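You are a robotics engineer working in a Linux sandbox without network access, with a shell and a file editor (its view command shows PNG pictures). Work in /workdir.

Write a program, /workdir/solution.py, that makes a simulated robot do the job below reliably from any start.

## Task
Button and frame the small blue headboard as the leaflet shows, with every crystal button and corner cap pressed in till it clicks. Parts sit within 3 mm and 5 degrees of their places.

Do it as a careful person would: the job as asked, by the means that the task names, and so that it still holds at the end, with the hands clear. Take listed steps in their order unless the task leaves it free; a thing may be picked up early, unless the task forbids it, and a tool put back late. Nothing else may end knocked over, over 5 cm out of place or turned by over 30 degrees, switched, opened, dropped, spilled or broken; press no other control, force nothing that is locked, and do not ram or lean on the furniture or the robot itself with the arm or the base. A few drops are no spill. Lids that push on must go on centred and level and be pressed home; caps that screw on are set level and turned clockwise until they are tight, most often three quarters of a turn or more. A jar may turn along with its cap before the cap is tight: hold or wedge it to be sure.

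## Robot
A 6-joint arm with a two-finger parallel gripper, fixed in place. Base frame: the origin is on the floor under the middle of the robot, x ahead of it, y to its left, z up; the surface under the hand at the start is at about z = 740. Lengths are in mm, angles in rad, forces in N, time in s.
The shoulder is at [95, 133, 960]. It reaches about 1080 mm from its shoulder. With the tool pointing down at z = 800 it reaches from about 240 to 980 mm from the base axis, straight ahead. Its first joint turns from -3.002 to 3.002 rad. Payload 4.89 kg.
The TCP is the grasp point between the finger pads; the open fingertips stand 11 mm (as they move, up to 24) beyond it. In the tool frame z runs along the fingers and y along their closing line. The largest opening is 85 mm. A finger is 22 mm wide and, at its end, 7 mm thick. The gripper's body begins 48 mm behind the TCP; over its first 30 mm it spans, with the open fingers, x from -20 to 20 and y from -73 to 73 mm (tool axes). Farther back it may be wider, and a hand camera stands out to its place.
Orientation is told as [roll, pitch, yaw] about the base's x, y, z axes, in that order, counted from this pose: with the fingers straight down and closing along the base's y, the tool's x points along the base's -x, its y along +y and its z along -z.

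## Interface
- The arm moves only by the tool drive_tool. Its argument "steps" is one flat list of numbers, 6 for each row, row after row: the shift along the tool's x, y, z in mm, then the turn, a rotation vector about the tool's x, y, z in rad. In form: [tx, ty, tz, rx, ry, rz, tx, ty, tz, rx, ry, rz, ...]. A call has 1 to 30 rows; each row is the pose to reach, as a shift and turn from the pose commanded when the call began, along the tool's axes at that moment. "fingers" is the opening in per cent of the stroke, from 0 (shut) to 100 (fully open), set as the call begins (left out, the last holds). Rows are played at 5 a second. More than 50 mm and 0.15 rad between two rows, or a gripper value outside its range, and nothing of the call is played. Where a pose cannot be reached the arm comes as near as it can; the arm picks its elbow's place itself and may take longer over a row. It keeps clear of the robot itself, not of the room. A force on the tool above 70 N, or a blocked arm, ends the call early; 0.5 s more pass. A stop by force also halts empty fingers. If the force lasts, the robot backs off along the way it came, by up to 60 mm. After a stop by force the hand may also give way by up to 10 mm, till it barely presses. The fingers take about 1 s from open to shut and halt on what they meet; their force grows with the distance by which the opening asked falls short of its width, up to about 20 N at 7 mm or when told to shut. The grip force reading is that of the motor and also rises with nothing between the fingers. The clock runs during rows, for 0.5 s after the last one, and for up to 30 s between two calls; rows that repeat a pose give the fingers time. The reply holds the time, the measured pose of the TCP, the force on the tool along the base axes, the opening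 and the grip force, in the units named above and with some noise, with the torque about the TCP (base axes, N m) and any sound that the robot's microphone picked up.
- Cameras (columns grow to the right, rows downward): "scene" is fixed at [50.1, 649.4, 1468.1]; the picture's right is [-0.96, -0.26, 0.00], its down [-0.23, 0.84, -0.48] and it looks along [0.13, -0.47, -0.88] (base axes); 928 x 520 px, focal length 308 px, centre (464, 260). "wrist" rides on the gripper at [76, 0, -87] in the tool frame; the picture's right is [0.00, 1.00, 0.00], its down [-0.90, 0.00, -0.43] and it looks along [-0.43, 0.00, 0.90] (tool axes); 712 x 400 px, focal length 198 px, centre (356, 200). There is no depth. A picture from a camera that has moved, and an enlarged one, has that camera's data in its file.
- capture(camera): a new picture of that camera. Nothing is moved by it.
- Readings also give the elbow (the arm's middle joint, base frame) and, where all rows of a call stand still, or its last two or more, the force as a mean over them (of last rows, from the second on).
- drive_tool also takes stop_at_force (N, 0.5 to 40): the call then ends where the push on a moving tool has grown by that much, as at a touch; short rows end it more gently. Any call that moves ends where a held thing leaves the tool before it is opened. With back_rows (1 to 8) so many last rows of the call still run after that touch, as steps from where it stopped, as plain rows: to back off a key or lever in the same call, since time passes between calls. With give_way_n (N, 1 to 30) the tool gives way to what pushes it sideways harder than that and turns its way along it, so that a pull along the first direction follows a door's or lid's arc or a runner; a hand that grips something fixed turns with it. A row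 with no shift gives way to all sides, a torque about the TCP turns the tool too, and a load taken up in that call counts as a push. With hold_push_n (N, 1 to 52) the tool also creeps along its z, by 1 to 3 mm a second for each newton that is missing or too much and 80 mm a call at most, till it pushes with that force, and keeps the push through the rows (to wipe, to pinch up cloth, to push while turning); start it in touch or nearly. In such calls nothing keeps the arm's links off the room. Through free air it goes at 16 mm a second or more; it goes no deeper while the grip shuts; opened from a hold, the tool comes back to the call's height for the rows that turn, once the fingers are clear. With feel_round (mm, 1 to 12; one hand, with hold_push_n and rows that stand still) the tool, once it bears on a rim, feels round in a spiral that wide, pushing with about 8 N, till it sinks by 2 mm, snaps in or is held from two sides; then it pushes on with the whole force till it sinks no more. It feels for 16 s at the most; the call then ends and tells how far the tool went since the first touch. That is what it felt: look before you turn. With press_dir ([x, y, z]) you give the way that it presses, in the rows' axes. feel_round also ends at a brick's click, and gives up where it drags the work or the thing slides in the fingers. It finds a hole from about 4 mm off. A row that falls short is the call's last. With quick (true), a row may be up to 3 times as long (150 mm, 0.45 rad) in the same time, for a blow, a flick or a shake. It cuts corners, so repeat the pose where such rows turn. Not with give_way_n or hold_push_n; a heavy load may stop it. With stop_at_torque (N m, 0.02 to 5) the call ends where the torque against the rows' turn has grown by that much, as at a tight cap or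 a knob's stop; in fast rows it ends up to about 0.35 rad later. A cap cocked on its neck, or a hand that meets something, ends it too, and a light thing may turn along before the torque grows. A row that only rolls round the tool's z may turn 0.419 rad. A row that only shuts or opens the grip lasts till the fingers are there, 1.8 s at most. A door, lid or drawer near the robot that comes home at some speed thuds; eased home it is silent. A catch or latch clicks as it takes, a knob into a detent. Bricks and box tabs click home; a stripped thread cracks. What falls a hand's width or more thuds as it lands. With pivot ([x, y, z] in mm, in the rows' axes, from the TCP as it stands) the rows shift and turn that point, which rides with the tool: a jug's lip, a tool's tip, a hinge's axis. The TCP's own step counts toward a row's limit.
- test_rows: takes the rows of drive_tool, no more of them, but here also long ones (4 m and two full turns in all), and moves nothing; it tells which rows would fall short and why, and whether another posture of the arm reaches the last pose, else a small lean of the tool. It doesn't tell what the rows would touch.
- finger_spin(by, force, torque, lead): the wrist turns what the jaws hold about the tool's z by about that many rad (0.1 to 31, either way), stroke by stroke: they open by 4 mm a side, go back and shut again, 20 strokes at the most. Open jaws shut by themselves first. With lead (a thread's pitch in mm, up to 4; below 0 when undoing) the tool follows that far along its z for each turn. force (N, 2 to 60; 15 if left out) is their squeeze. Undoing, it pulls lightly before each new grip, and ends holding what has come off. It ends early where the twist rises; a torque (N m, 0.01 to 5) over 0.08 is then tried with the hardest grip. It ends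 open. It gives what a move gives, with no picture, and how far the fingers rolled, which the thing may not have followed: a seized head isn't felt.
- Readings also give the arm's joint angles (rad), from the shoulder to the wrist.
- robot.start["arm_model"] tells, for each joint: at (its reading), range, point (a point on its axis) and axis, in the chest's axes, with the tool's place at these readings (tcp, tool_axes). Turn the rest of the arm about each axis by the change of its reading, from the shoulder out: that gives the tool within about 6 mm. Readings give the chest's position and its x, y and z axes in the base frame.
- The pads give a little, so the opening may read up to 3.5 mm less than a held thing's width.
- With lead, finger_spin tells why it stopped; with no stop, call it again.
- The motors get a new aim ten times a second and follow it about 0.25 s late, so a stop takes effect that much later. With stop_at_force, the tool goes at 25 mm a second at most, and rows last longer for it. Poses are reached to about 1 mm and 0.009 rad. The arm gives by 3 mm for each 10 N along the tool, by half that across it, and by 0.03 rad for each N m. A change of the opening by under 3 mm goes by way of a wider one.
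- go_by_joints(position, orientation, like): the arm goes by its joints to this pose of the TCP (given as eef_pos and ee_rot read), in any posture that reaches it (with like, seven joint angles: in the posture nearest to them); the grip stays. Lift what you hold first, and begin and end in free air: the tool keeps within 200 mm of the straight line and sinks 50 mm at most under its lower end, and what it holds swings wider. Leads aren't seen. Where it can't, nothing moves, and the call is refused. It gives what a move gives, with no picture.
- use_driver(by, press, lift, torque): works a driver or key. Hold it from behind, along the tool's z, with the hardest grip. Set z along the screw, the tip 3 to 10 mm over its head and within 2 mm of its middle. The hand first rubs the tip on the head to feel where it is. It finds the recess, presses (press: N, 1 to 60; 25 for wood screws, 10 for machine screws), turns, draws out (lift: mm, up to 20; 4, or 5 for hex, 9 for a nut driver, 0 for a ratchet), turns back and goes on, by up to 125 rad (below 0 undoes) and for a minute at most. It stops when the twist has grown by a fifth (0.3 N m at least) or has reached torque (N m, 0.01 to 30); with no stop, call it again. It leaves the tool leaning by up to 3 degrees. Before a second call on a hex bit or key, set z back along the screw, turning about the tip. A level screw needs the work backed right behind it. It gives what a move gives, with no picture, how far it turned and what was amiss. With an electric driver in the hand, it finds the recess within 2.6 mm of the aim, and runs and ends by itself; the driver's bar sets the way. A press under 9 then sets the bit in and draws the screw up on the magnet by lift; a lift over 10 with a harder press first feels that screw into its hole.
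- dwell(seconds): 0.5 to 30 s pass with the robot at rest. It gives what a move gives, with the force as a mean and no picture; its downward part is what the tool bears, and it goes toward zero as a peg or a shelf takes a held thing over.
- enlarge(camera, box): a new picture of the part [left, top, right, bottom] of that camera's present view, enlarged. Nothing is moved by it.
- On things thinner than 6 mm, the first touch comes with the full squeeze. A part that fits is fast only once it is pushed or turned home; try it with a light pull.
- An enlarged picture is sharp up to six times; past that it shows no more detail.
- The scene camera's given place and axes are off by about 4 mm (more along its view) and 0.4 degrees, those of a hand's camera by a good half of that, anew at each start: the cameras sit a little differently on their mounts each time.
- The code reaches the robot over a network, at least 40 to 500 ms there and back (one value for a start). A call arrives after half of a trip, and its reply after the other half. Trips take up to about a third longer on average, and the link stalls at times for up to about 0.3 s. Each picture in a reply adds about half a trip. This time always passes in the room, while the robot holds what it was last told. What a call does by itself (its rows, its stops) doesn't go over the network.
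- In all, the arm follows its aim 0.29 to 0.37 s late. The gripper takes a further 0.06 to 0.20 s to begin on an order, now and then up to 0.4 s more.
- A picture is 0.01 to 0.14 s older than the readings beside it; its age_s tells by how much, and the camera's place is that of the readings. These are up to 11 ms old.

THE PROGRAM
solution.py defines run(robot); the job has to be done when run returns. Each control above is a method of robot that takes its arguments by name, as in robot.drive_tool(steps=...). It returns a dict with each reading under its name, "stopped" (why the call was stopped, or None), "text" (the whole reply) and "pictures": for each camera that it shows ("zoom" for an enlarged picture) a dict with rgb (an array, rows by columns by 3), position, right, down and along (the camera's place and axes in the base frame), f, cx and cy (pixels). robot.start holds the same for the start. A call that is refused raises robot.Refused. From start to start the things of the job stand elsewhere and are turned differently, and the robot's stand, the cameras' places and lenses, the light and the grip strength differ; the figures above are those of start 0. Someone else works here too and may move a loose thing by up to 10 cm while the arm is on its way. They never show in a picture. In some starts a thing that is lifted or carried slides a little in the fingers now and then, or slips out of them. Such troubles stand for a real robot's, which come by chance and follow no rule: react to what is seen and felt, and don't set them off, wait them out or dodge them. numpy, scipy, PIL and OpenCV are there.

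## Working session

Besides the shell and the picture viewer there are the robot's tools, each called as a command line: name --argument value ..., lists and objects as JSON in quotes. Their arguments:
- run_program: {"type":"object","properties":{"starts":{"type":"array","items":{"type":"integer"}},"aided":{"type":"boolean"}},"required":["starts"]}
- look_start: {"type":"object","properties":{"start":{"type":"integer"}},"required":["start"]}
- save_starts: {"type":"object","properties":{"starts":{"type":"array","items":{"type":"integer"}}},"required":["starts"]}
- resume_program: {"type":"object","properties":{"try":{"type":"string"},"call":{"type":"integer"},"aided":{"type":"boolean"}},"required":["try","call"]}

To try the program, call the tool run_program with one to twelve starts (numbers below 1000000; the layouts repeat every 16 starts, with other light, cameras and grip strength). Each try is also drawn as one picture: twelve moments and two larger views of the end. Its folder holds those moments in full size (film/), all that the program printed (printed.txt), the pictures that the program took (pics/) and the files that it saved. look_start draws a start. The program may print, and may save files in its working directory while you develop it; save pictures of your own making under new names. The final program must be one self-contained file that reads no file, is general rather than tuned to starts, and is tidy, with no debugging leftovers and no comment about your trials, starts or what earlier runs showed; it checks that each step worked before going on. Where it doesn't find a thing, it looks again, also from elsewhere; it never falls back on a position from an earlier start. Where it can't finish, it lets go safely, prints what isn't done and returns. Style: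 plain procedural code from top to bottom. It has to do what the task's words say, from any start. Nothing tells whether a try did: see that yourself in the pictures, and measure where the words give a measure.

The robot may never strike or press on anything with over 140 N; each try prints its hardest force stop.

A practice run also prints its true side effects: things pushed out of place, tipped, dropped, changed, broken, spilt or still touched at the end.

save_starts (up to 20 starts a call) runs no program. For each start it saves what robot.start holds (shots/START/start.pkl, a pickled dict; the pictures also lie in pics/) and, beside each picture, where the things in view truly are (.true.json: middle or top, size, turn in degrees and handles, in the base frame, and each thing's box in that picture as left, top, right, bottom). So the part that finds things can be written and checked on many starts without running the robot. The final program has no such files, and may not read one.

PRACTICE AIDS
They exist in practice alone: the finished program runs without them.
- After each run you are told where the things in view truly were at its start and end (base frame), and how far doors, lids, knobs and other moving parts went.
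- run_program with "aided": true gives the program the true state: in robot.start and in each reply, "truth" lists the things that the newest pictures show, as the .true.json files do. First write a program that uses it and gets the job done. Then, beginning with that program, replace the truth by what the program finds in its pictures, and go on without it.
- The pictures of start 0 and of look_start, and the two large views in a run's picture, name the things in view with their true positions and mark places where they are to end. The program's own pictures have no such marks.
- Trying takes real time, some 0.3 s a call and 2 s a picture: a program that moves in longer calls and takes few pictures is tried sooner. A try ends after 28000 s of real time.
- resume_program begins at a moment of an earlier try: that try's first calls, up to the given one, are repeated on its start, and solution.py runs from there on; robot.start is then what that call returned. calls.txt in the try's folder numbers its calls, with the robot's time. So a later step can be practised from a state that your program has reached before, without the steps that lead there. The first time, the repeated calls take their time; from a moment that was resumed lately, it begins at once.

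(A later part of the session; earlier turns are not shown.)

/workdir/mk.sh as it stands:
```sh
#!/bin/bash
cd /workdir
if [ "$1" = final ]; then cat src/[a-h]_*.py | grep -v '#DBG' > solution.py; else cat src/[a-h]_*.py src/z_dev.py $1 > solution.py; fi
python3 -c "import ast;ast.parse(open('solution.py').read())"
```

```bash
cd /workdir && cat src/f_look.py src/g_grasp.py
```

```text
# ---------------------------------------------------------------- looking for the parts

def search_grid(w, middle, half):
    """A grid along the headboard's axes, and which of its places lie on the table and off the leaflet."""
    grid = middle + np.dstack(np.meshgrid(*[np.arange(-reach, reach + 1, 2.5) for reach in half]))
    places = on_board(w.board, grid, -SOCKET_HEIGHT)
    searched = np.all((grid > w.table_low - 25) & (grid < w.table_high + 25), -1)
    for piece in leaflet_solids(w) if w.leaflet else []:
        searched &= distance_to(piece, places + UP * 12) > 4
    return places, searched


def board_place(w, point):
    return ((point - w.board[:3]) @ turn(UP * w.board[3]))[:2]


def survey(w):
    """Look over the whole table, each time from other places, and list what lies on it."""
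    away, views = w.board[3] + np.pi / 2, []
    shift = [(0, 0), (70, 35), (-70, -30), (35, 70)][w.surveys % 4]
    w.surveys += 1
    columns = np.arange(-550, 551, 220) * (1 if board_place(w, w.p)[0] < 0 else -1)
    for count, u in enumerate(columns):
        for v in (-120, 130)[::(-1) ** count]:
            views += look_from(w, on_board(w.board, np.add((u, v), shift), -SOCKET_HEIGHT), 400, 2.8, away)
    if len(views) < 4:
        raise Trouble("the table cannot be looked over")
    if w.table_low is None:
        find_table(w, views)
    holes = find_holes(w, views)
    w.holder = find_holder(w, views, holes) or w.holder
    w.leaflet = w.leaflet or find_leaflet(w, views)
    w.loose = find_rails(w, views, holes)
    places, searched = search_grid(w, (w.table_low + w.table_high) / 2, (w.table_high - w.table_low) / 2 + 25)
    w.loose += find_round_parts(w, views, places, searched, 45)
    for part in w.loose:
        part.checked = False
    report_survey(w) #DBG


def look_closely(w, part):
    """Look at a listed part from near by. Gives the part as it lies now, or None where it is gone."""
    w.looks += 1
    w.loose = [other for other in w.loose if other is not part]
    if not part.shape.drums:
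        yaw = w.board[3] + np.pi / 2 + wrap(bearing(part.R[:, 0]) - w.board[3] - np.pi / 2, np.pi)
        ends = part.centre + np.array([[-1], [1]]) * heading(yaw) * (part.shape.radius - 45)
        views = look_from(w, ends[0], 230, 2.5, yaw) + look_from(w, ends[1], 230, 2.5, yaw)
        found = [fit_rail(w, views, part)] if views else []
        found = [fit for fit in found if fit.match > 0.52]
        for fit in found:
            fit.colour, fit.checked = None, True
        w.loose += found
        report_look(w, part, found) #DBG
        return found[0] if found else None
    yaw = w.board[3] + np.pi / 2 + (0, 1.2, -1.2)[misses_at(w, part.centre) % 3]
    views = []
    for swing, side in ((0, -65), (0, 65), (0.9, 70)):
        if len(views) < 2 or part.R[2, 2] < 0.95 or part.match < 0.5:
            views += look_from(w, part.centre, 200, 3, yaw + swing, side)
    if len(views) < 2:
        return None
    places, searched = search_grid(w, board_place(w, part.centre), (50, 50))
    found = find_round_parts(w, views, places, searched & (np.linalg.norm((places - part.centre)[..., :2], axis=-1) < 50), 6)
    for fit in found:
        fit.checked = True
    w.loose = [other for other in w.loose if not other.shape.drums or np.linalg.norm((other.centre - part.centre)[:2]) > 44
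               and all(np.linalg.norm(other.centre - fit.centre) > 17 for fit in found)] + found
    report_look(w, part, found) #DBG
    return min([fit for fit in found if np.linalg.norm((fit.centre - part.centre)[:2]) < 30],
               key=lambda fit: np.linalg.norm(fit.centre - part.centre), default=None)


def misses_at(w, place):
    return sum(np.linalg.norm((miss.place - place)[:2]) < 20 for miss in w.missed)


def note_miss(w, place, R=None):
    w.missed.append(SimpleNamespace(place=place, R=R))


# ---------------------------------------------------------------- planning grasps and placings

def grasps_of(w, part, rough):
    """Tool poses that hold a part, with their openings and costs; rough ones close any way across a round part."""
    shape, axis = part.shape, part.R[:, 2]
    leans, alongs, depth = np.radians(np.arange(-60, 61, 5)), [0.0], 4.0
    if not shape.drums:
        jaws, hold, alongs = [part.R[:, 1], -part.R[:, 1]], part.centre + axis * 4, np.array([0, -12, 12, -25, 25, -40, 40])
    elif rough:
        jaws, hold, leans, depth = heading(w.board[3] + np.arange(24) * np.pi / 12), part.centre, leans[6:-6:3], 7.0
    else:
        level = unit(np.cross(UP, axis)) if abs(axis[2]) < 0.999 else heading(w.board[3])
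        jaws = [jaw for jaw in turn(axis * np.arange(24)[:, None] * np.pi / 12) @ level if abs(jaw[2]) < 0.42]
        hold, depth = (part.centre - axis * 1.5, 4.0) if shape is BUTTON else (part.centre - axis * 3.5, 2.5)
    y, lean = np.repeat(jaws, len(leans), 0), np.tile(leans, len(jaws))
    z = np.einsum("nij,nj->ni", turn(y * lean[:, None]), unit(y * y[:, 2:] - UP))
    x = np.cross(y, z)
    tips = hold + z * depth
    askew = np.arccos(np.clip(-z @ axis, -1, 1))
    cost = askew ** 2 * (not rough) + 0.5 * lean ** 2 + 1.5 * np.abs(y[:, 2])
    if shape.drums:
        # Slide the pads towards the part's head, then as far up as the surface beneath them asks.
        floor = max(w.table, part.centre[2] - depth_below(shape, axis))
        upward = x * np.where(x[:, 2:] < 0, -1, 1)
        lowest = tips[:, 2] - 11 * upward[:, 2] - (shape.radius + 12) * np.abs(y[:, 2])
        slide = np.maximum(np.clip(8 * upward @ axis, -5, 5) * (askew < 1.2), (floor + 1.6 - lowest) / (upward[:, 2] + 0.02))
        tips = tips + upward * np.minimum(slide, 6.5)[:, None]
    R = np.stack([x, y, z], -1)
    p = tips - z * tip_reach(shape.width)
    choices = [(p + along * part.R[:, 0], R, np.full(len(p), shape.width + extra), cost + abs(along) / 60 + price)
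               for along in alongs for extra, price in ((12 + 4 * rough, 0.0), (5, 0.35))]
    return map(np.concatenate, zip(*choices))


def held_by(part, p, R):
    """A part's pose in the tool frame; a round part's own turn is counted from the jaws' line."""
    inside = R.T @ part.R
    if part.shape.drums:
        x = unit(np.cross([0, 1, 1e-3], inside[:, 2]))
        inside = np.stack([x, np.cross(inside[:, 2], x), inside[:, 2]], 1)
    return SimpleNamespace(shape=part.shape, colour=part.colour, offset=(part.centre - p) @ R, R=inside)


def tool_for(held, centre, orientation):
    """The tool's pose that brings a held part to a place."""
    R = orientation @ held.R.T
    return centre - R @ held.offset, R


def plan_placing(w, held, job, solids):
    """How the held part is to be turned over its place, and how far above home the fingers must stop; or None."""
    count = 24 if held.shape.drums else 2
    orientations = turn(UP * np.arange(count)[:, None] * 2 * np.pi / count) @ job.R
    p, R = tool_for(held, job.centre, orientations)
    if R[0, 2, 2] > -np.cos(np.radians(46)):
        return None
    opening = held.shape.width + 9
    stop = np.full(count, np.inf)
    for height in np.arange(min(job.entry - 6, 14), -0.5, -1.0):
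        stop[clearance(w, p + UP * height, R, opening, solids) > 0.3] = height
    good = np.isfinite(stop) & reachable(w, p, R) & reachable(w, p + UP * (job.entry + 22), R)
    if not good.any():
        return None
    room = clearance(w, p + UP * (stop[good].min() + 8), R, opening, solids)
    cost = (np.where(good, stop, np.inf) * 0.1 + np.exp(-room.clip(0) / 4) + 0.04 * spin_change(w, p, R)
            + np.exp(-solve_arm(w.arm, p, R).spare.clip(0) / 30))
    return SimpleNamespace(orientation=orientations[cost.argmin()], stop=stop[cost.argmin()])


def plan_grasp(w, part, solids, job=None, rough=False):
    """The best clear grasp, if possible one from which the part can go straight to its place; or None."""
    p, R, opening, cost = grasps_of(w, part, rough)
    good = reachable(w, p, R) & reachable(w, p - 50 * R[:, :, 2], R) & reachable(w, p + 55 * UP, R, 4)
    for miss in w.missed:
        if miss.R is not None and np.linalg.norm(miss.place - part.centre) < 12:
            cost = cost + 0.6 * (np.einsum("nij,ij->n", R, miss.R) > 2.9)
    room = np.full(len(p), -1.0)
    near = [piece for piece in solids if distance_to(piece, part.centre) < (420 if piece.half[2] > 40 else 170)]
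    for width in np.unique(opening[good]):
        some = good & (opening == width)
        room[some] = np.minimum(clearance(w, p[some], R[some], width, near) + 0.6,
                                clearance(w, p[some] - 20 * R[some, :, 2], R[some], width, near))
    cost = cost + 0.6 * np.exp(-room.clip(0) / 3) + 0.02 * spin_change(w, p, R)
    grasps = [SimpleNamespace(p=p[k], R=R[k], opening=opening[k], rough=rough, direct=False, room=room[k])
              for k in np.argsort(cost) if room[k] > 1.4]
    tried = set()
    for grasp in grasps if job and not rough else []:
        held = held_by(part, grasp.p, grasp.R)
        kind = tuple(np.round(np.r_[held.R[:, 2] * 20, held.offset / 4]))
        if kind not in tried and len(tried) < 40:
            tried.add(kind)
            if plan_placing(w, held, job, solids):
                grasp.direct = True
                return grasp
    return grasps[0] if grasps else None


def plan_laying(w, held):
    """Where and how to lay the held part down on free table, as near to upright as the hand allows; or None."""
    solids = all_solids(w)
    grid = np.dstack(np.meshgrid(*[np.arange(low + 60, high - 60, 20) for low, high in zip(w.table_low, w.table_high)]))
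    spots = on_board(w.board, grid.reshape(-1, 2), -SOCKET_HEIGHT)
    inside = np.minimum(grid - w.table_low, w.table_high - grid).min(-1).ravel()
    free = np.min([distance_to(piece, spots + UP * 8) for piece in solids], 0)
    reach = np.linalg.norm((spots - w.arm.base)[:, :2], axis=1)
    merit = (np.minimum(np.minimum(free, inside - 15), 100) - 0.05 * np.linalg.norm(spots - w.p, axis=1)
             - 0.3 * np.maximum(reach - 800, 0) - 0.3 * np.maximum(480 - reach, 0)
             - 30 * np.array([misses_at(w, spot) for spot in spots]))
    tilts = {BUTTON.name: {0: 0.0, 50: 0.1, 60: 0.25, 70: 0.4, 90: 1.0, 135: 2.0, 180: 3.0},
             CAP.name: {0: 0.0, 20: 0.5, 90: 1.5, 180: 3.0}}.get(held.shape.name, {0: 0.0})
    choices = [(tipped(np.radians(tilt * sign), w.board[3] + yaw), price) for tilt, price in tilts.items()
               for sign in (1, -1) for yaw in np.arange(24) * np.pi / 12]
    orientations, prices = map(np.array, zip(*choices))
    depths = np.array([depth_below(held.shape, R[:, 2]) if held.shape.drums else 12.0 for R in orientations])
    plans = []
    for spot in spots[np.argsort(-merit)[:6 if held.shape.drums else 150]]:
        p, R = tool_for(held, spot + UP * (depths[:, None] + 0.8), orientations)
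        drop = np.maximum(1.2 - clearance(w, p, R, held.shape.width + 12, []), 0)
        p = p + UP * drop[:, None]
        room = clearance(w, p + UP * 8, R, held.shape.width + 12, solids, held)
        outward = np.abs(R[:, :, 2] @ unit((spot - w.arm.base) * [1, 1, 0]))
        cost = prices + 0.45 * np.arccos(np.clip(-R[:, 2, 2], -1, 1)) ** 2 + 0.1 * drop + 0.3 * outward + 0.02 * spin_change(w, p, R)
        good = (drop < 6) & (room > 7) & (R[:, 2, 2] < -0.48) & reachable(w, p, R) & reachable(w, p - 60 * R[:, :, 2], R)
        if good.any():
            k = np.where(good, cost, np.inf).argmin()
            plans.append(SimpleNamespace(p=p[k], R=R[k], cost=cost[k] + 0.03 * len(plans), orientation=orientations[k]))
        if len(plans) > 5:
            break
    return min(plans, key=lambda plan: plan.cost, default=None)
```

```bash
cd /workdir && cat src/h_act.py src/z_dev.py
```

```text
# ---------------------------------------------------------------- picking and laying down

def touch(w, p, R, force, step=3.0):
    """Go straight towards a pose till the tool meets the given force."""
    move(w, p, R, step, rest=0, stop_at_force=force)


def holding(w):
    """Whether the part is still between the fingers."""
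    if w.held and (w.opening < w.held.width - 6 or "left the tool" in (w.reply["stopped"] or "")):
        note('SLIPPED', w.held.shape.name, w.p.round(), w.opening, w.reply['stopped']) #DBG
        w.held, w.lost = None, True
    return w.held is not None


def held_part(w):
    return SimpleNamespace(shape=w.held.shape, colour=w.held.colour, centre=w.p + w.R @ w.held.offset, R=w.R @ w.held.R,
                           match=0.6, checked=False)


def let_go(w):
    """Open the fingers a little and draw the hand back."""
    set_fingers(w, max(w.opening, 20) + 9)
    w.held = None
    move(w, w.p - w.R[:, 2] * 32 + UP * 8, step=10)


def pick(w, part, grasp):
    """Take a part and lift it. Tells whether it is in the fingers."""
    p, R = grasp.p, grasp.R
    if not travel(w, p - R[:, 2] * 50, R, grasp.opening):
        return False
    if part.shape.drums:
        settle(w, p - R[:, 2] * 50, R)
        view = photo(w, part.centre, 5)
        seen = refine([view], part, [R[:, 1], unit(np.cross(R[:, 1], view.position - part.centre))], [], (1.0, 0.5, 0.25))
        note('  hover', round(seen.match, 2), ((seen.centre - part.centre) @ R).round(1)) #DBG
        if seen.match < 0.2:
            return False
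        shift = np.clip(seen.centre - part.centre, -2.5, 2.5) * [1, 1, 0]
        p, part.centre = p + shift, part.centre + shift
    settle(w, p - R[:, 2] * 24, R)
    touch(w, p, R, 4, 4.0)
    if not w.reply["stopped"]:
        settle(w, p, R)
    note('  down', ((w.p - p) @ R).round(1), w.force, bool(w.reply['stopped'])) #DBG
    if np.linalg.norm(w.p - p) < 4:
        set_fingers(w, 0)
        note('  grip', w.opening, w.force) #DBG
        if w.opening > 9:
            w.held = held_by(part, w.p, w.R)
            w.held.offset[1] = 0.0
            w.held.width = w.opening
            w.held.square = not grasp.rough and abs(w.opening - part.shape.width) < 2
            w.loose = [other for other in w.loose if other is not part]
            move(w, w.p + UP * np.clip(w.table + 57 + part.shape.foot - part.centre[2], 25, 55), step=12)
            return holding(w)
        set_fingers(w, grasp.opening)
    move(w, p - R[:, 2] * 50, R, step=12)
    return False


def lay_down(w):
    """Lay the held part on a free place of the table."""
    for _ in range(3):
        plan = plan_laying(w, w.held)
        if not plan:
            break
        note('  lay', board_place(w, plan.p).round(), 'tilt', np.degrees(tilt_of(plan.orientation)).round(), 'lean', np.degrees(np.arccos(-plan.R[2,2])).round()) #DBG
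        there = travel(w, plan.p + UP * 50, plan.R)
        if there and holding(w):
            settle(w, plan.p + UP * 14, plan.R, 12)
        if there and holding(w):
            touch(w, plan.p, plan.R, 2.5, 2.0)
        if not holding(w):
            return
        if there:
            part = held_part(w)
            let_go(w)
            w.loose.append(part)
            return
        note_miss(w, plan.p)
    raise Trouble("there is no free place to lay a part down")


# ---------------------------------------------------------------- fitting a part

def check_hold(w, job):
    """See how a round part sits in the fingers. Tells whether it was made out, and is of the right colour."""
    part = held_part(w)
    view = photo(w, part.centre - UP * 8, 4)
    x, y, z = w.R.T
    fits = [best_shift([view], part.shape, part.centre, turn(y * pitch) @ part.R, lattice(0.8, (x, 9), (z, 9)), 0.6)
            for pitch in sorted(np.arange(-6, 7) * 0.08, key=abs)]
    fits = [refine([view], fit, w.R.T, fit.R.T[:2], (0.6, 0.3, 0.15))
            for fit in fits[:1] + sorted(fits[1:], key=lambda fit: -fit.evidence)[:2]]
    fit = max(fits, key=lambda fit: fit.evidence * (1 - 0.3 * np.linalg.norm(fit.R[:, 2] - part.R[:, 2])))
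    report_hold(w, part, fit, view, job) #DBG
    if fit.match < 0.3:
        return False
    w.held.offset, w.held.R = (fit.centre - w.p) @ w.R, w.R.T @ fit.R
    if part.shape is BUTTON:
        w.held.colour = colour_of(w, [view], fit) or w.held.colour
    return w.held.colour == job.colour


def insert(w, job):
    """Carry the held part to its place and lower it in. Tells whether it went in."""
    for nudge in job.nudges:
        plan = plan_placing(w, w.held, job, all_solids(w))
        if not plan:
            return False
        p, R = tool_for(w.held, job.centre, plan.orientation)
        if not (travel(w, p + UP * (job.entry + 20), R) and holding(w)):
            return False
        if job.shape.drums:
            if not check_hold(w, job):
                return False
            plan = plan_placing(w, w.held, job, all_solids(w))
            if not plan:
                return False
        p, R = tool_for(w.held, job.centre + job.R[:, :2] @ nudge, plan.orientation)
        if Rotation.from_matrix(w.R.T @ R).magnitude() > 0.2:
            travel(w, p + UP * (job.entry + 20), R)
        settle(w, p + UP * (job.entry + 4), R, 10)
        if holding(w):
            touch(w, p + UP * plan.stop, R, 5, 2.0 if job.shape.drums else 3.0)
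        if not holding(w):
            return False
        height = held_part(w).centre[2] - job.centre[2]
        note('  insert', nudge, 'height', height.round(1), 'stop', plan.stop, w.force, bool(w.reply['stopped']), w.clicked, 'lean', np.degrees(np.arccos(-R[2,2])).round()) #DBG
        if height < job.entry - 4.5:
            return True
        move(w, w.p + UP * 12, step=6)
        if not holding(w):
            return False
    return False


def press_home(w, job):
    """Look whether the part stands in its place, and press it with the shut fingers. Tells whether it is home."""
    top = job.centre + UP * job.top
    pose = pose_above(w, lambda R: top + UP * 45 - R[:, 2] * tip_reach(0), top, bearing(-w.R[:, 0]), 20)
    if not (pose and travel(w, *pose, opening=0)):
        return False
    R = pose[1]
    if job.shape.drums:
        view = photo(w, job.centre, 5)
        fit = best_shift([view], job.shape, job.centre + UP * 5, job.R, lattice(0.8, (UP, 8), (R[:, 1], 2)), 0.6)
        fit = refine([view], fit, [UP, R[:, 1]], [], (0.5, 0.25))
        note('  seated', round(fit.match, 2), (fit.centre - job.centre).round(1)) #DBG
        if fit.match < 0.25:
            return False
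    p = top - R[:, 2] * tip_reach(0)
    for force in (14, 26, 36) if job.shape.drums else (8, 16):
        settle(w, p + UP * 16, R)
        touch(w, p - UP * 14, R, force, 2.5)
        height, pressed = w.p[2] - p[2], bool(w.reply["stopped"])
        note('  press', force, 'height', height.round(1), w.force, pressed, w.clicked) #DBG
        home = pressed and -3.5 < height < 2.5
        if not pressed or home and (w.clicked or not job.shape.drums):
            break
    move(w, p + UP * 45, R, step=15)
    return home and (w.clicked or height < 0.8 or not job.shape.drums)


def suits(part, job):
    return part.shape is job.shape and part.colour in (job.colour, None)


def next_part(w, job, doubt):
    """The listed part that is most likely to do; in doubt also one whose colour was only seen from afar."""
    def rank(part):
        return 2.0 * (part.colour != job.colour) + 0.1 * tilt_of(part.R) + 0.25 * misses_at(w, part.centre) - part.match

    parts = [part for part in w.loose if suits(part, job) or doubt and part.shape is job.shape and not part.checked]
    return min(parts, key=rank, default=None)


def in_the_way(w, part, job):
    """The loose part that keeps the hand from the best grasp of another one, or None."""
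    grasp = plan_grasp(w, part, standing_solids(w), job)
    others = [other for other in w.loose if other is not part and misses_at(w, other.centre) < 3]
    if not (grasp and others):
        return None
    rooms = [clearance(w, grasp.p[None], grasp.R[None], grasp.opening, solids_of([other]))[0] for other in others]
    return others[np.argmin(rooms)] if min(rooms) < 1.5 else None


def on_the_place(w, job):
    """A loose part that lies where the job's part is to go, or None."""
    span = job.centre + np.linspace(-1, 1, 15)[:, None] * job.R[:, 0] * job.shape.radius
    for part in w.loose:
        if part.centre[2] > w.table + 25 and min(distance_to(piece, span).min() for piece in solids_of([part])) < 22:
            return part


def move_aside(w, part):
    """Put a part elsewhere on the table, with whatever grasp there is."""
    solids = all_solids(w, part)
    grasp = plan_grasp(w, part, solids) or plan_grasp(w, part, solids, rough=True)
    if grasp and pick(w, part, grasp):
        lay_down(w)
    else:
        note_miss(w, part.centre, grasp and grasp.R)


def fit_part(w, job):
    """Find a part for a place and fit it there, whatever way it lies."""
    surveys = w.surveys
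    for _ in range(24):
        part = next_part(w, job, w.surveys > surveys)
        if w.lost or part is None:
            if w.surveys > surveys + 4:
                break
            w.lost = False
            survey(w)
            continue
        stray = on_the_place(w, job)
        part = look_closely(w, stray or part)
        if part is None or not (stray or suits(part, job)):
            continue
        if not suits(part, job):
            move_aside(w, part)
            continue
        grasp = plan_grasp(w, part, all_solids(w, part), job if part.colour == job.colour else None)
        report_grasp(w, part, grasp) #DBG
        if grasp is None:
            other = in_the_way(w, part, job)
            other = look_closely(w, other) if other else part
            if other:
                move_aside(w, other)
            continue
        if not pick(w, part, grasp):
            note_miss(w, part.centre, grasp.R)
            continue
        w.clicked = False
        if grasp.direct and w.held.square and insert(w, job):
            let_go(w)
            if press_home(w, job):
                w.fixed.append(job)
                return
            w.lost = True
        elif holding(w):
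            lay_down(w)
    raise Trouble(f"no {job.name} could be fitted")


def list_jobs(w):
    """The leaflet's steps in their order. Entry is how far above home a part meets its socket or dowel."""
    ring = [(0, 0), (0, 0)] + [tuple(1.8 * heading(angle)[:2]) for angle in np.arange(5) * 2 * np.pi / 5]
    line = [(along, 0) for along in (0, 1.3, -1.3, 2.8, -2.8, 4.5, -4.5)]

    def job(shape, colour, place, yaw, height, top, entry):
        return SimpleNamespace(name=f"{colour or ''} {shape.name}".strip(), shape=shape, colour=colour, top=top, entry=entry,
                               centre=on_board(w.board, place, height - SOCKET_HEIGHT), R=turn(UP * (w.board[3] + yaw)),
                               nudges=ring if shape.drums else line)

    return ([job(BUTTON, "amber", seat, 0, 34.5, 6.5, 14) for seat in AMBER_SEATS]
            + [job(BUTTON, "clear", seat, 0, 34.5, 6.5, 14) for seat in CLEAR_SEATS]
            + [job(LONG_RAIL, None, (0, v), 0, 24, 12, 34) for v in (111, -111)]
            + [job(SHORT_RAIL, None, (u, 0), np.pi / 2, 24, 12, 22) for u in (-156, 156)]
            + [job(CAP, None, dowel, 0, 44.5, 8.5, 10) for dowel in DOWELS])


def run(robot):
    w = begin(robot)
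    try:
        find_board(w)
        survey(w)
        for job in list_jobs(w):
            note('JOB', len(w.fixed), job.name, w.reply['clock']) #DBG
            fit_part(w, job)
        print("The headboard is buttoned and framed.")
    except (Trouble, robot.Refused) as trouble:
        print(f"Not finished: {trouble}; {len(w.fixed)} of 18 parts are fitted.")
    move(w, w.p + UP * 80, opening=85)


import time as _time, pickle as _pickle
_truth = {}
_t0 = _time.time()
def note(*a):
    print(*[str(x).replace('np.float64','') for x in a], flush=True)
class _Spy:
    def __init__(s, robot): s.r = robot; s.start = robot.start; s.Refused = robot.Refused; s.n = 0
    def __getattr__(s, name):
        f = getattr(s.r, name)
        def call(**k):
            r = f(**k); s.n += 1
            if r.get('truth'):
                _truth['now'] = r['truth']; _truth.setdefault('all', []).extend(r['truth'])
            t = r['text']
            if 'heard' in t and 'snap' not in t: note('   HEARD', [l for l in t.split('\n') if 'heard' in l])
            if r['stopped'] and 'as much as was asked' not in r['stopped']: note('   STOP', s.n, r['stopped'][:100])
            return r
        return call
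def _tc(f): return f.centre - (7 if f.shape is BUTTON else 0) * f.R[:, 2]
def _desc(w, f, pool):
    s = '%s%s %s t%d m%.2f' % ((f.colour or '?')[:2] if f.shape is BUTTON else '', f.shape.name[:3], board_place(w, f.centre).round().astype(int), np.degrees(tilt_of(f.R)), f.match)
    pool = [t for t in pool if any(k in t['name'] for k in ('crystal', 'cap', 'rail'))]
    if pool:
        t = min(pool[::-1], key=lambda t: np.linalg.norm(_tc(f) - t['centre'])); e = _tc(f) - t['centre']
        bad = np.linalg.norm(e) > 4 or abs(np.degrees(tilt_of(f.R)) - t['tilt']) > 12 or f.shape.name[:3] not in t['name'] or (f.colour or '') not in t['name']
        s += (' FALSE' if np.linalg.norm(e) > 15 else ' WRONG(%s t%d %s)' % (t['name'][:6], t['tilt'], e.round(1))) if bad else ' e%s' % e.round(1)
    return s
def report_survey(w):
    pool = _truth.pop('all', [])
    note('SURVEY call', w.robot.n, 'table', w.table_low, w.table_high, 'holder', w.holder and board_place(w, w.holder.centre).round(), 'leaflet', w.leaflet and board_place(w, w.leaflet.centre).round())
    for f in w.loose: note('   ', _desc(w, f, pool), 'g%.2f' % getattr(f, 'glitter', 0))
    _pickle.dump(dict(board=w.board, err=w.mount_error, n=w.robot.n, truth=pool), open('survey%d.pkl' % w.surveys, 'wb'))
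def report_look(w, part, found):
    pool = _truth.pop('all', [])
    note(' look', w.robot.n, board_place(w, part.centre).round(), ' | '.join(_desc(w, f, pool) for f in found))
def report_grasp(w, part, g):
    note('  grasp', g and ('direct' if g.direct else 'aside', 'lean %d T %d open %d room %.1f' % (np.degrees(np.arccos(min(1, -g.R[2, 2]))), np.degrees(np.arccos(np.clip(-g.R[:, 2] @ part.R[:, 2], -1, 1))), g.opening, g.room)))
def report_hold(w, part, fit, view, job):
    px = hole_centre(view, job.centre - UP * 6.5, 3.4, 3.0) if job.shape is BUTTON else None
    note('  hold', w.robot.n, round(fit.match, 2), ((fit.centre - part.centre) @ w.R).round(1), np.degrees((fit.R[:, 2] - part.R[:, 2]) @ w.R).round(1), 'socket', px is not None and (on_level(view, px, w.board[2]) - job.centre)[:2].round(1), _desc(w, SimpleNamespace(**vars(fit), colour=part.colour), _truth.get('now', [])).split(' ', 1)[1])
_run = run
def run(robot):
    _run(_Spy(robot)); note('real', round(_time.time() - _t0), 'cpu', round(_time.process_time()))
```

```bash
cd /workdir && ./mk.sh && wc -l solution.py
```

```text
1458 solution.py
```

run_program --starts '[1,7]' --aided true

```text
start 1: the program ran to its end; ended at 1161 s after 656 calls; force stops 0; side effects: none; picture: runs/010_start1/film.png
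truly, at the start (base frame, mm): long frame rail middle [921.0, 191.0, 752.0], turned 45.0 degrees; short frame rail middle [806.0, 281.0, 752.0], turned -136.0 degrees; long frame rail middle [958.0, 120.0, 752.0], turned 39.0 degrees; short frame rail middle [907.0, 261.0, 752.0], turned 45.0 degrees; clear crystal button middle [223.0, 740.0, 754.0], turned -129.0 degrees; clear crystal button middle [494.0, 289.0, 754.0], turned 180.0 degrees; clear crystal button middle [375.0, 497.0, 754.0], turned -52.0 degrees; clear crystal button middle [645.0, 645.0, 754.0], turned -92.0 degrees; clear crystal button middle [311.0, 483.0, 754.0], turned 52.0 degrees; clear crystal button middle [275.0, 601.0, 754.0], turned 131.0 degrees; amber crystal button middle [416.0, 831.0, 754.0], turned 123.0 degrees; amber crystal button middle [298.0, 665.0, 754.0], turned -173.0 degrees; amber crystal button middle [510.0, 753.0, 754.0], turned 161.0 degrees; amber crystal button middle [279.0, 733.0, 754.0], turned 47.0 degrees; corner cap middle [315.0, 600.0, 748.0], turned -28.0 degrees; corner cap middle [383.0, 396.0, 748.0], turned -164.0 degrees
truly, at the end (base frame, mm): long frame rail middle [545.0, 334.0, 764.0], turned 135.0 degrees; short frame rail middle [513.0, 523.0, 764.0], turned -135.0 degrees; long frame rail middle [702.0, 491.0, 764.0], turned 135.0 degrees; short frame rail middle [733.0, 302.0, 764.0], turned 45.0 degrees; clear crystal button middle [633.0, 326.0, 768.0], turned -173.0 degrees; clear crystal button middle [710.0, 403.0, 768.0], turned 179.0 degrees; clear crystal button middle [614.0, 499.0, 768.0], turned -66.0 degrees; clear crystal button middle [696.0, 340.0, 768.0], turned -107.0 degrees; clear crystal button middle [536.0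, 422.0, 768.0], turned 37.0 degrees; clear crystal button middle [551.0, 485.0, 768.0], turned 101.0 degrees; amber crystal button middle [585.0, 374.0, 768.0], turned 92.0 degrees; amber crystal button middle [662.0, 451.0, 768.0], turned 160.0 degrees; amber crystal button middle [599.0, 437.0, 768.0], turned 146.0 degrees; amber crystal button middle [647.0, 388.0, 768.0], turned 2.0 degrees; corner cap middle [655.0, 223.0, 786.0], turned -118.0 degrees; corner cap middle [592.0, 601.0, 785.0], turned -163.0 degrees
8.0 [-0.6  0.   2.1]
  insert (0, 0) height 17.4 stop 4.0 [-0.1  0.   0.6] True False lean 0.0
  press 8 height -0.6 [ 0.2 -0.2  0.6] True False
JOB 13 short rail 880.9
 look 494 [306.  95.] sho [306  95] t0 m0.94 e[-0.9 -0.2 -0. ]
  grasp ('direct', 'lean 0 T 0 open 40 room 13.9')
  down [0.  0.3 0.3] [ 1.   0.5 -0.3] False
  grip 28.0 [ 0.1 -0.8  0.5]
  insert (0, 0) height 4.0 stop 4.0 [-0.9  2.   0.4] False False lean 0.0
  press 8 height -0.8 [ 0.3  1.6 -0.1] True False
JOB 14 cap 928.1
 look 521 [-283. -145.] cap [-283 -145] t0 m0.98 FALSE
  grasp ('direct', 'lean 0 T 0 open 34 room 4.1')
  hover 0.96 [-0.2 -0.5 -0.1]
  down [ 0.  -0.1 -0.1] [0.5 0.5 0.6] False
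  grip 21.8 [-0.2  0.3  1.1]
  hold 537 0.87 [-0.5 -0.6  0.6] [0. 0. 0.] socket False [-155 -111] t0 m0.87 FALSE
  insert (0, 0) height 0.9 stop 0.0 [-0.7 -3.3  1.3] False False lean 0.0
  seated 0.93 [-0.1  0.2 -0.4]
  press 14 height -0.7 [-0.2 -0.7  2.2] True True
JOB 15 cap 983.5
 look 556 [-351.  -87.] cap [-351  -87] t0 m0.99 e[-1.  -0.2  1. ]
  grasp ('direct', 'lean 0 T 0 open 34 room 4.6')
  hover 0.96 [ 0.2 -0.   0.1]
  down [-0.1  0.4  0.3] [ 0.1  0.5 -0.1] False
  grip 22.1 [ 0.6  0.1 -0.1]
  hold 572 0.87 [-0.6 -1.2  0.2] [-0.5 -0.   0. ] socket False [ 158 -113] t0 m0.87 e[-0.8 -0.7 -0.4]
  insert (0, 0) height 1.7 stop 0.0 [-1.6  1.7  2.6] False False lean 0.0
  seated 0.9 [-0.2 -0.2  2.5]
  press 14 height 0.5 [-0.5  0.5  1.4] True True
JOB 16 cap 1040.9
 look 589 [-104. -200.] cap [-158 -183] t0 m1.09 e[-1.2 -0.7  0. ] | cap [-103 -200] t0 m1.08 FALSE
  grasp ('direct', 'lean 0 T 0 open 34 room 4.1')
  hover 0.95 [-0.2  0.3 -0.1]
  down [-0.  -0.3 -0.6] [-0.4 -0.3  0.6] False
  grip 21.6 [-0.6 -0.3  0.6]
  hold 608 0.83 [ 0.3 -0.3 -0.1] [ 2.5 -1.   0. ] socket False [158 109] t2 m0.83 FALSE
  insert (0, 0) height 4.9 stop 0.0 [ 0.8  2.3 -0.3] True False lean 2.0
  seated 0.97 [-0.5  0.9  1. ]
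  press 14 height -0.7 [0.5 0.1 2. ] True True
JOB 17 cap 1101.5
 look 624 [-158. -183.] cap [-159 -183] t0 m1.06 e[-1.7 -0.7  1. ]
  grasp ('direct', 'lean 0 T 0 open 34 room 4.6')
  hover 0.96 [-0.2 -0.5 -0.1]
  down [ 0.  -0.2  0.6] [-0.4 -0.3  0.3] False
  grip 21.4 [ 0.4  0.4 -0.5]
  hold 643 0.87 [ 0.1 -0.6  0.1] [1.5 0.  0. ] socket False [-158  111] t1 m0.87 e[-1.3 -0.6  0.3]
  insert (0, 0) height 5.2 stop 0.0 [-2.4 -0.9 -1.8] True False lean 2.0
  seated 0.91 [-0.4  0.7 -2.4]
  press 14 height -0.5 [ 0.1 -0.1  1.3] True True
The headboard is buttoned and framed.
real 802 cpu 99

start 7: the program ran to its end; ended at 1650 s after 945 calls; force stops 0; side effects: none; picture: runs/010_start7/film.png
truly, at the start (base frame, mm): long frame rail middle [935.0, 54.0, 752.0], turned -136.0 degrees; short frame rail middle [802.0, 114.0, 752.0], turned 40.0 degrees; long frame rail middle [988.0, -79.0, 752.0], turned -148.0 degrees; short frame rail middle [793.0, 0.0, 752.0], turned -141.0 degrees; clear crystal button middle [398.0, 260.0, 754.0], turned 64.0 degrees; clear crystal button middle [554.0, 595.0, 754.0], turned -118.0 degrees; clear crystal button middle [250.0, 472.0, 754.0], turned -43.0 degrees; clear crystal button middle [239.0, 399.0, 754.0], turned -61.0 degrees; clear crystal button middle [353.0, 421.0, 754.0], turned -21.0 degrees; clear crystal button middle [309.0, 513.0, 754.0], turned 123.0 degrees; amber crystal button middle [286.0, 643.0, 754.0], turned -106.0 degrees; amber crystal button middle [500.0, 651.0, 754.0], turned -12.0 degrees; amber crystal button middle [451.0, 376.0, 754.0], turned 135.0 degrees; amber crystal button middle [684.0, 453.0, 754.0], turned -35.0 degrees; corner cap middle [253.0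, 371.0, 748.0], turned -106.0 degrees; corner cap middle [358.0, 717.0, 748.0], turned -39.0 degrees
truly, at the end (base frame, mm): long frame rail middle [704.0, 349.0, 764.0], turned 135.0 degrees; short frame rail middle [802.0, 114.0, 752.0], turned 40.0 degrees; long frame rail middle [725.0, 367.0, 764.0], turned -44.0 degrees; short frame rail middle [792.0, 2.0, 752.0], turned -141.0 degrees; clear crystal button middle [634.0, 183.0, 768.0], turned 50.0 degrees; clear crystal button middle [553.0, 343.0, 768.0], turned -135.0 degrees; clear crystal button middle [616.0, 357.0, 768.0], turned -75.0 degrees; clear crystal button middle [538.0, 280.0, 768.0], turned -92.0 degrees; clear crystal button middle [697.0, 198.0, 768.0], turned -48.0 degrees; clear crystal button middle [712.0, 261.0, 768.0], turned 78.0 degrees; amber crystal button middle [586.0, 231.0, 768.0], turned -166.0 degrees; amber crystal button middle [649.0, 246.0, 768.0], turned -36.0 degrees; amber crystal button middle [601.0, 294.0, 768.0], turned 121.0 degrees; amber crystal button middle [664.0, 309.0, 768.0], turned -49.0 degrees; corner cap middle [253.0, 371.0, 748.0], turned -106.0 degrees; corner cap middle [358.0, 717.0, 748.0], turned -39.0 degrees
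0. 214.]
    sho [234  16] t4 m0.83 WRONG(short  t0 [-0.   2.9 -7.6]) g0.00
    cap [-441 -116] t0 m1.04 FALSE g0.29
    cap [-388 -175] t0 m0.98 FALSE g0.28
    clbut [64 15] t29 m0.39 FALSE g0.06
    clbut [-62  87] t50 m0.36 FALSE g0.05
NOT ARRIVED [-4.4  1.4  2.3] None [0.869, 0.623, 0.0, 0.967, 1.593, 1.569, 0.079]
NOT ARRIVED [ 3.4 -3.3  2.3] None [0.894, 0.031, 0.0, 1.765, 1.799, 1.571, 0.112]
NOT ARRIVED [-2.6  3.5 -3.4] None [0.569, 0.564, 0.0, 1.077, 1.641, 1.573, -0.218]
SURVEY call 905 table [-595. -225.] [595. 295.] holder [-335.   46.] leaflet [ -0. 214.]
    sho [308 -73] t0 m0.86 e[ 0.6 -0.5 -0.1] g0.00
    sho [237  15] t0 m0.79 e[ 1.6 -0.1 -0.1] g0.00
    cap [-334 -191] t0 m1.02 e[ 0.9 -0.8  0. ] g0.29
    cap [-504  129] t0 m1.01 e[1.5 0.2 1.5] g0.37
    cap [-387 -176] t0 m1.00 FALSE g0.30
    cap [-441 -116] t0 m1.00 FALSE g0.28
    clbut [-127  -84] t30 m0.37 FALSE g0.07
    ?but [-128   87] t112 m0.35 FALSE g0.07
    clbut [130 -85] t0 m0.30 FALSE g0.09
NOT ARRIVED [-5.1 -1.9 -2.8] None [-0.129, 1.016, 0.0, 0.585, 2.149, 1.504, -0.897]
NOT ARRIVED [ 5.  -3.1  0.9] None [0.037, 0.445, 0.0, 1.246, 1.684, 1.576, -0.747]
NOT ARRIVED [-3.8  4.8 -0.1] None [0.227, 0.84, 0.0, 0.642, 1.63, 1.545, -0.567]
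NOT ARRIVED [ 1.4 -5.2  3.3] None [0.456, 0.82, 0.0, 0.637, 1.504, 1.566, -0.33]
NOT ARRIVED [ 5.5 -2.6  1.6] None [0.693, 0.208, 0.0, 1.566, 1.772, 1.571, -0.094]
NOT ARRIVED [-4.3  1.  -4.7] None [1.073, 0.37, 0.0, 1.372, 1.744, 1.571, 0.279]
SURVEY call 923 table [-595. -225.] [595. 295.] holder [-335.   44.] leaflet [ -0. 214.]
    sho [236  14] t2 m1.04 e[ 0.8  0.3 -1.7] g0.00
    cap [-503  129] t0 m1.01 e[ 1.5 -0.3  0.5] g0.35
    clbut [ 69 -84] t50 m0.36 FALSE g0.06
    clbut [62 15] t27 m0.35 FALSE g0.06
    clbut [-61 -84] t50 m0.33 FALSE g0.05
    clbut [-167  126] t8 m0.32 FALSE g0.17
NOT ARRIVED [ 2.2 -1.   4.5] None [1.044, 0.918, 0.0, 0.443, 1.361, 1.571, 0.258]
NOT ARRIVED [ 2.9  3.  -5.3] None [0.771, 0.688, 0.0, 0.878, 1.566, 1.573, -0.016]
NOT ARRIVED [ 1.8 -4.3  3. ] None [0.003, 0.862, 0.0, 0.614, 1.674, 1.545, -0.782]
SURVEY call 944 table [-595. -225.] [595. 295.] holder [-335.   47.] leaflet [ -0. 214.]
    sho [237  15] t0 m0.82 e[ 1.7 -0.2 -0.1] g0.00
    cap [-333 -191] t0 m1.01 e[ 1.7 -0.5  0.5] g0.32
    cap [-441 -116] t0 m1.00 FALSE g0.27
    cap [-388 -175] t0 m0.99 FALSE g0.28
    ?but [-138  102] t89 m0.39 FALSE g0.22
Not finished: no long rail could be fitted; 11 of 18 parts are fitted.
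real 1409 cpu 422
```

View /workdir/runs/010_start1/film.png

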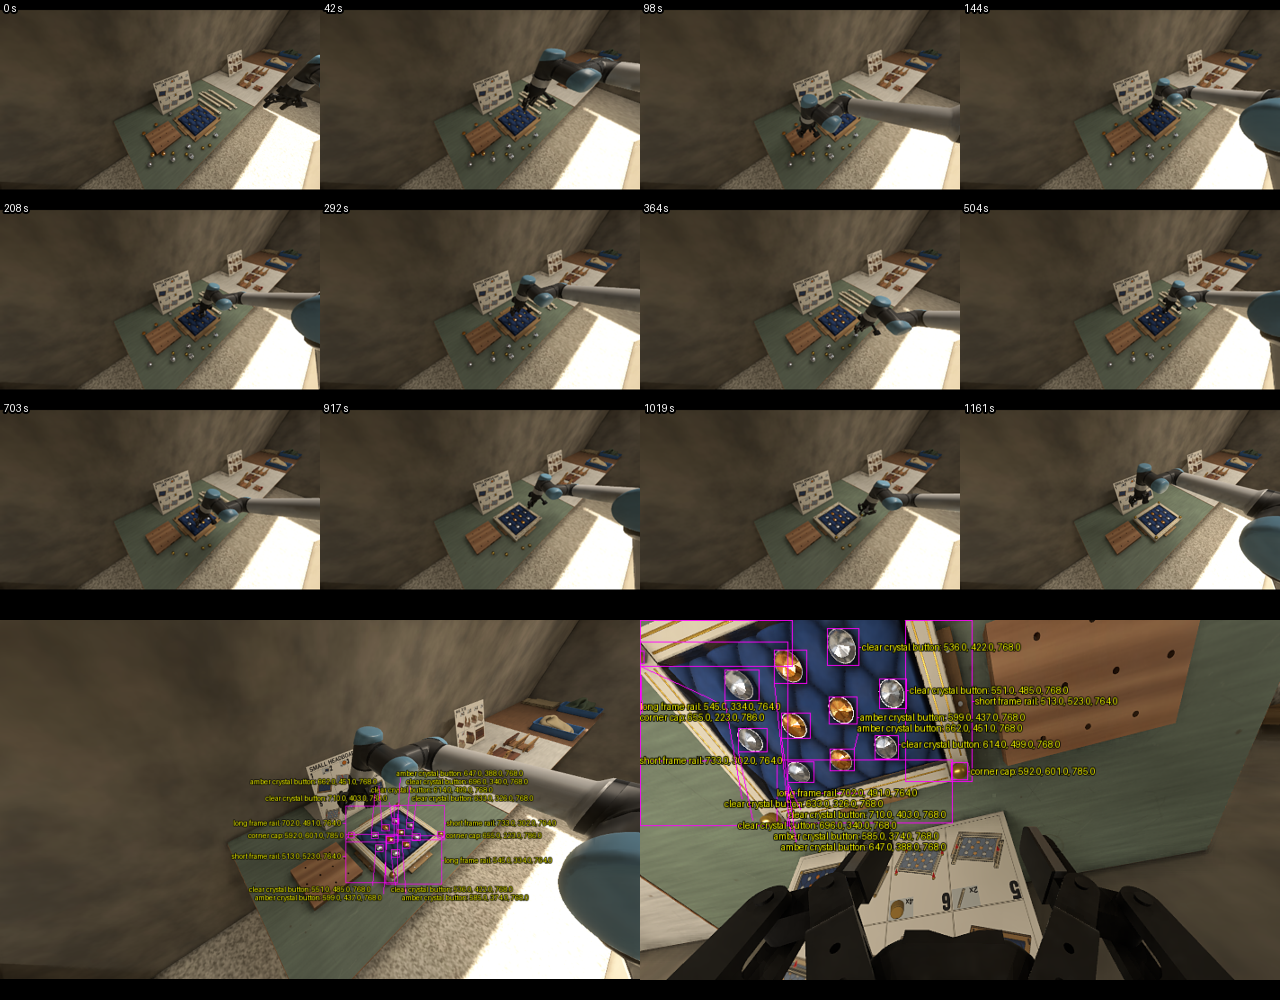

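```bash
cd /workdir && cat runs/010_start1/printed.txt | head -130 | cut -c1-170
```

```text
fit 56 56 0.094 [ 2.012600e+00  8.979000e-01  6.639500e+00 -4.500000e-03  1.100000e-03
  3.000000e-04  6.232404e+02  4.115227e+02  7.679762e+02 -7.899000e-01]
SURVEY call 36 table [-595. -225.] [595. 310.] holder [-335.   44.] leaflet [ -1. 215.]
    sho [222  37] t0 m0.87 e[-0.3 -1.  -0. ] g0.00
    lon [443  32] t0 m0.84 e[-0.3 -0.4 -0. ] g0.00
    sho [306  95] t0 m0.81 e[-0.6 -0.2 -0. ] g0.00
    lon [366  55] t0 m0.78 e[-1.  -0.3 -0. ] g0.00
    cap [-104 -200] t0 m1.04 FALSE g0.25
    cap [-283 -144] t0 m0.93 FALSE g0.31
    cap [-159 -183] t0 m0.92 e[-1.5 -0.8  0.5] g0.28
    cap [-351  -87] t0 m0.84 e[-0.8 -0.5  0.5] g0.26
    ambut [-409  -54] t0 m0.76 e[-0.4 -1.   0.5] g0.20
    ambut [-470  -19] t0 m0.76 e[-0.  -0.5  0. ] g0.18
    ambut [-323  160] t0 m0.74 e[-0.6  0.2 -0.5] g0.15
    clbut [  -5 -180] t0 m0.71 e[-1.6 -0.6  0. ] g0.20
    ambut [-444  147] t0 m0.71 e[-0.5 -0.4 -1. ] g0.15
    clbut [-235 -116] t0 m0.66 e[-0.1 -0.3  0.5] g0.27
    clbut [-151  178] t0 m0.64 e[-1.3 -1.  -0.5] g0.16
    clbut [-380 -116] t0 m0.59 e[-1.4 -1.   0.5] g0.31
    clbut [-515  -54] t0 m0.59 e[-0.1 -0.6 -0.5] g0.09
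    clbut [-271 -173] t0 m0.58 e[-0.8 -0.6  0.5] g0.17
    clbut [-67 -56] t52 m0.35 FALSE g0.09
    ambut [-460  -29] t42 m0.33 FALSE g0.29
    clbut [-609  128] t25 m0.31 FALSE g0.08
    clbut [  2 -56] t50 m0.31 FALSE g0.10
    clbut [ 67 -84] t28 m0.31 FALSE g0.07
    clbut [ 68 -57] t43 m0.31 FALSE g0.09
JOB 0 amber button 62.0
 look 40 [-409.  -54.] ambut [-409  -54] t0 m0.78 e[-0.9 -1.   0. ]
  grasp ('direct', 'lean 4 T 4 open 42 room 3.6')
  hover 0.67 [0. 0. 0.]
  down [ 0.  -0.1  0.2] [ 0.5 -0.3 -0.1] False
  grip 29.6 [-0.6  0.   0.3]
  hold 55 0.8 [ 0.4 -0.3 -0.8] [-1.6 -3.  -0.1] socket [-0.   0.1] [ 0 54] t3 m0.80 e[-1.5 -0.3  1.3]
  insert (0, 0) height 5.5 stop 4.0 [-0.7  2.4  3.1] False False lean 5.0
  seated 0.9 [0. 0. 2.]
  press 14 height -0.2 [0.5 0.4 1.9] True True
JOB 1 amber button 153.1
 look 74 [-470.  -19.] ambut [-471  -19] t0 m0.84 e[-1.  -0.5  0. ]
  grasp ('direct', 'lean 0 T 0 open 42 room 13.5')
  hover 0.74 [ 0.2 -0.   0.1]
  down [-0.1  0.4  0.2] [ 0.1 -0.5  0.7] False
  grip 30.1 [ 0.3 -0.3  0.5]
  hold 87 0.78 [-2.9 -0.4  2.6] [ 3.7 -2.2  0.2] socket [0.3 0.2] [37 -3] t4 m0.78 WRONG(amber  t2 [-0.4 -3.2 -2.4])
  insert (0, 0) height 11.8 stop 0.0 [0.6 0.7 1.1] True False lean 4.0
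  hold 95 0.81 [ 2.1 -0.4 -2.4] [-2.3  0.7 -0.1] socket [0.  0.3] [32  1] t2 m0.81 e[-0.8 -0.2  0.1]
  insert (0, 0) height 2.1 stop 2.0 [ 0.9 -0.6 -0.5] False False lean 2.0
  seated 0.89 [ 0.2 -0.   0.5]
  press 14 height 0.0 [0.  0.2 1. ] True True
JOB 2 amber button 221.8
 look 114 [-323.  160.] ambut [-323  159] t0 m0.81 e[-1.1 -0.3 -1.5]
  grasp ('direct', 'lean 0 T 0 open 42 room 16.0')
  hover 0.86 [ 0.2 -0.2  0.1]
  down [ 0.4 -0.1 -0.2] [ 0.  -1.4  0. ] False
  grip 30.2 [ 0.  -0.3  1.1]
  hold 133 0.82 [-0.6  0.3  0.5] [1.5 0.  0. ] socket [-0.3  0.1] [-34   0] t1 m0.82 e[-0.3  0.1 -1.2]
  insert (0, 0) height 2.0 stop 1.0 [2.5 2.4 1.5] False False lean 1.0
  seated 0.88 [0. 0. 1.]
  press 14 height -0.3 [-0.2  0.1  0. ] True True
JOB 3 amber button 286.8
 look 154 [  2. -56.] 
 look 158 [-444.  147.] ambut [-444  147] t0 m0.75 e[-0.5 -0.4 -1.5]
  grasp ('direct', 'lean 0 T 0 open 42 room 15.4')
  hover 0.85 [-0.  -0.2  0. ]
  down [-0.1  0.2 -0.5] [0.3 0.7 0.1] False
  grip 29.7 [ 0.4 -0.4  0.8]
  hold 172 0.82 [ 0.1 -0.1 -0.3] [ 0.7 -0.   0. ] socket [ 0.3 -0.3] [  1 -53] t0 m0.82 e[-1.  -0.4 -1.2]
  insert (0, 0) height 2.0 stop 1.0 [2.2 1.7 1.1] False False lean 1.0
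  seated 0.89 [0.  0.  1.5]
  press 14 height -0.1 [ 0.5 -0.1  1.3] True True
JOB 4 clear button 355.2
 look 189 [  -5. -180.] clbut [  -4 -180] t0 m0.83 e[-1.6 -1.1 -0.5]
  grasp ('direct', 'lean 0 T 0 open 42 room 17.0')
  hover 0.68 [-0.  -0.2  0. ]
  down [-0.1  0.2 -0.3] [ 0.5 -0.5 -0.1] False
  grip 29.6 [-1.   0.  -0.6]
  hold 208 0.84 [ 0.2 -0.4 -0.2] [0. 0. 0.] socket [0.2 0.3] [68 55] t0 m0.84 e[-0.6 -1.3  0.1]
  insert (0, 0) height 1.9 stop 1.0 [-1.2 -0.6  0.9] False False lean 0.0
  seated 0.87 [-0.3  0.5  1.5]
  press 14 height -0.1 [0.3 0.2 0.7] True True
JOB 5 clear button 413.6
 look 226 [-235. -116.] cap [-283 -145] t0 m1.08 FALSE | clbut [-236 -118] t0 m0.68 e[-1.1 -0.8  1. ]
  grasp ('direct', 'lean 0 T 0 open 42 room 18.5')
  hover 0.62 [ 0.  -0.5  0. ]
  down [ 0.1 -0.  -0.1] [0.3 0.1 0.3] False
  grip 29.7 [ 0.1 -0.8  1. ]
  hold 242 0.8 [-0.5 -0.3  1.3] [-0.1 -0.  -0. ] socket [-0.2  0. ] [-66  55] t0 m0.80 e[-0.9 -0.2  0. ]
  insert (0, 0) height 2.7 stop 0.0 [ 1.  -0.4  1.3] True False lean 0.0
  seated 0.88 [-0.1  0.2  0.8]
  press 14 height -0.2 [0.2 0.4 0.7] True True
JOB 6 clear button 466.1
 look 257 [-151.  178.] clbut [-151  178] t0 m0.66 e[-1.8 -1.   0. ]
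  grasp ('direct', 'lean 0 T 0 open 42 room 13.6')
  hover 0.67 [-0.2 -0.5 -0.1]
  down [-0.6  0.8  0.2] [ 0.  -1.3 -0.2] False
  grip 29.7 [ 0.3 -0.9  0.3]
  hold 273 0.79 [0.  0.3 0.2] [0. 0. 0.] socket [0.4 0.5] [102   0] t0 m0.79 e[-1.5 -0.9  0.1]
  insert (0, 0) height 2.1 stop 2.0 [-0.4  1.9  0.8] False False lean 0.0
  seated 0.85 [ 0.2 -0.2  3.4]
  press 14 height -0.3 [ 0.4 -0.7  0.3] True True
JOB 7 clear button 517.0
 look 287 [-380. -116.] cap [-351  -87] t0 m1.08 e[-1.  -0.7  0. ] | clbut [-380 -116] t0 m0.66 e[-1.4 -1.   0. ]
  grasp ('direct', 'lean 0 T 0 open 42 room 14.9')
  hover 0.62 [0. 0. 0.]
  down [ 0.2 -0.1 -0.5] [ 0.3  0.4 -0.2] False
  grip 29.0 [ 0.7 -0.2  0. ]
  hold 306 0.81 [-0.1 -0.4  0. ] [0. 0. 0.] socket [-0.2 -0.2] [-101    0] t0 m0.81 e[-0.8 -0.2 -0.2]
  insert (0, 0) height 1.5 stop 1.0 [-0.5 -0.4  2.3] False False lean 0.0
  seated 0.9 [-0.  -0.5  1.8]
  press 14 height 0.1 [-0.5  0.3  2.2] True True
JOB 8 clear button 578.5
 look 327 [ 67. -84.] 
 look 331 [-515.  -54.] clbut [-515  -55] t0 m0.70 e[-1.1 -1.1  0. ]
  grasp ('direct', 'lean 0 T 0 open 42 room 17.5')
  hover 0.74 [ 0.  -0.3  0. ]
  down [-0.2 -0.2  0.1] [-0.5 -0.6 -0.7] False
  grip 29.6 [-0.5  0.4  0. ]
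  hold 350 0.8 [-0.8 -0.9  0.4] [-0.1  0.   0. ] socket [ 1. -0.] [ 69 -54] t0 m0.80 e[-0.5 -1.1  0.2]
  insert (0, 0) height 1.3 stop 1.0 [ 1.  -0.1  0.6] False False lean 1.0
  seated 0.9 [0.  0.  2.9]
  press 14 height -0.2 [ 0.  -0.2  1.7] True True
JOB 9 clear button 655.0
 look 371 [-67. -56.] 
 look 375 [-271. -173.] cap [-283 -145] t0 m1.10 FALSE | clbut [-271 -173] t0 m0.75 e[-1.3 -1.1  0. ]
  grasp ('direct', 'lean 0 T 0 open 42 room 16.4')
  hover 0.71 [-0.  -0.2  0. ]
  down [-0.5 -0.1  0.1] [-0.7 -0.4 -0.1] False
  grip 29.8 [-0.2 -0.1 -0.2]
  hold 392 0.87 [0.2 0.1 0. ] [ 0.1 -0.7  0. ] socket [-0.3 -0.5] [-69 -55] t0 m0.87 e[-1.3 -0.8 -0. ]
  insert (0, 0) height 2.3 stop 2.0 [ 0.1 -3.2  2. ] False False lean 1.0
```

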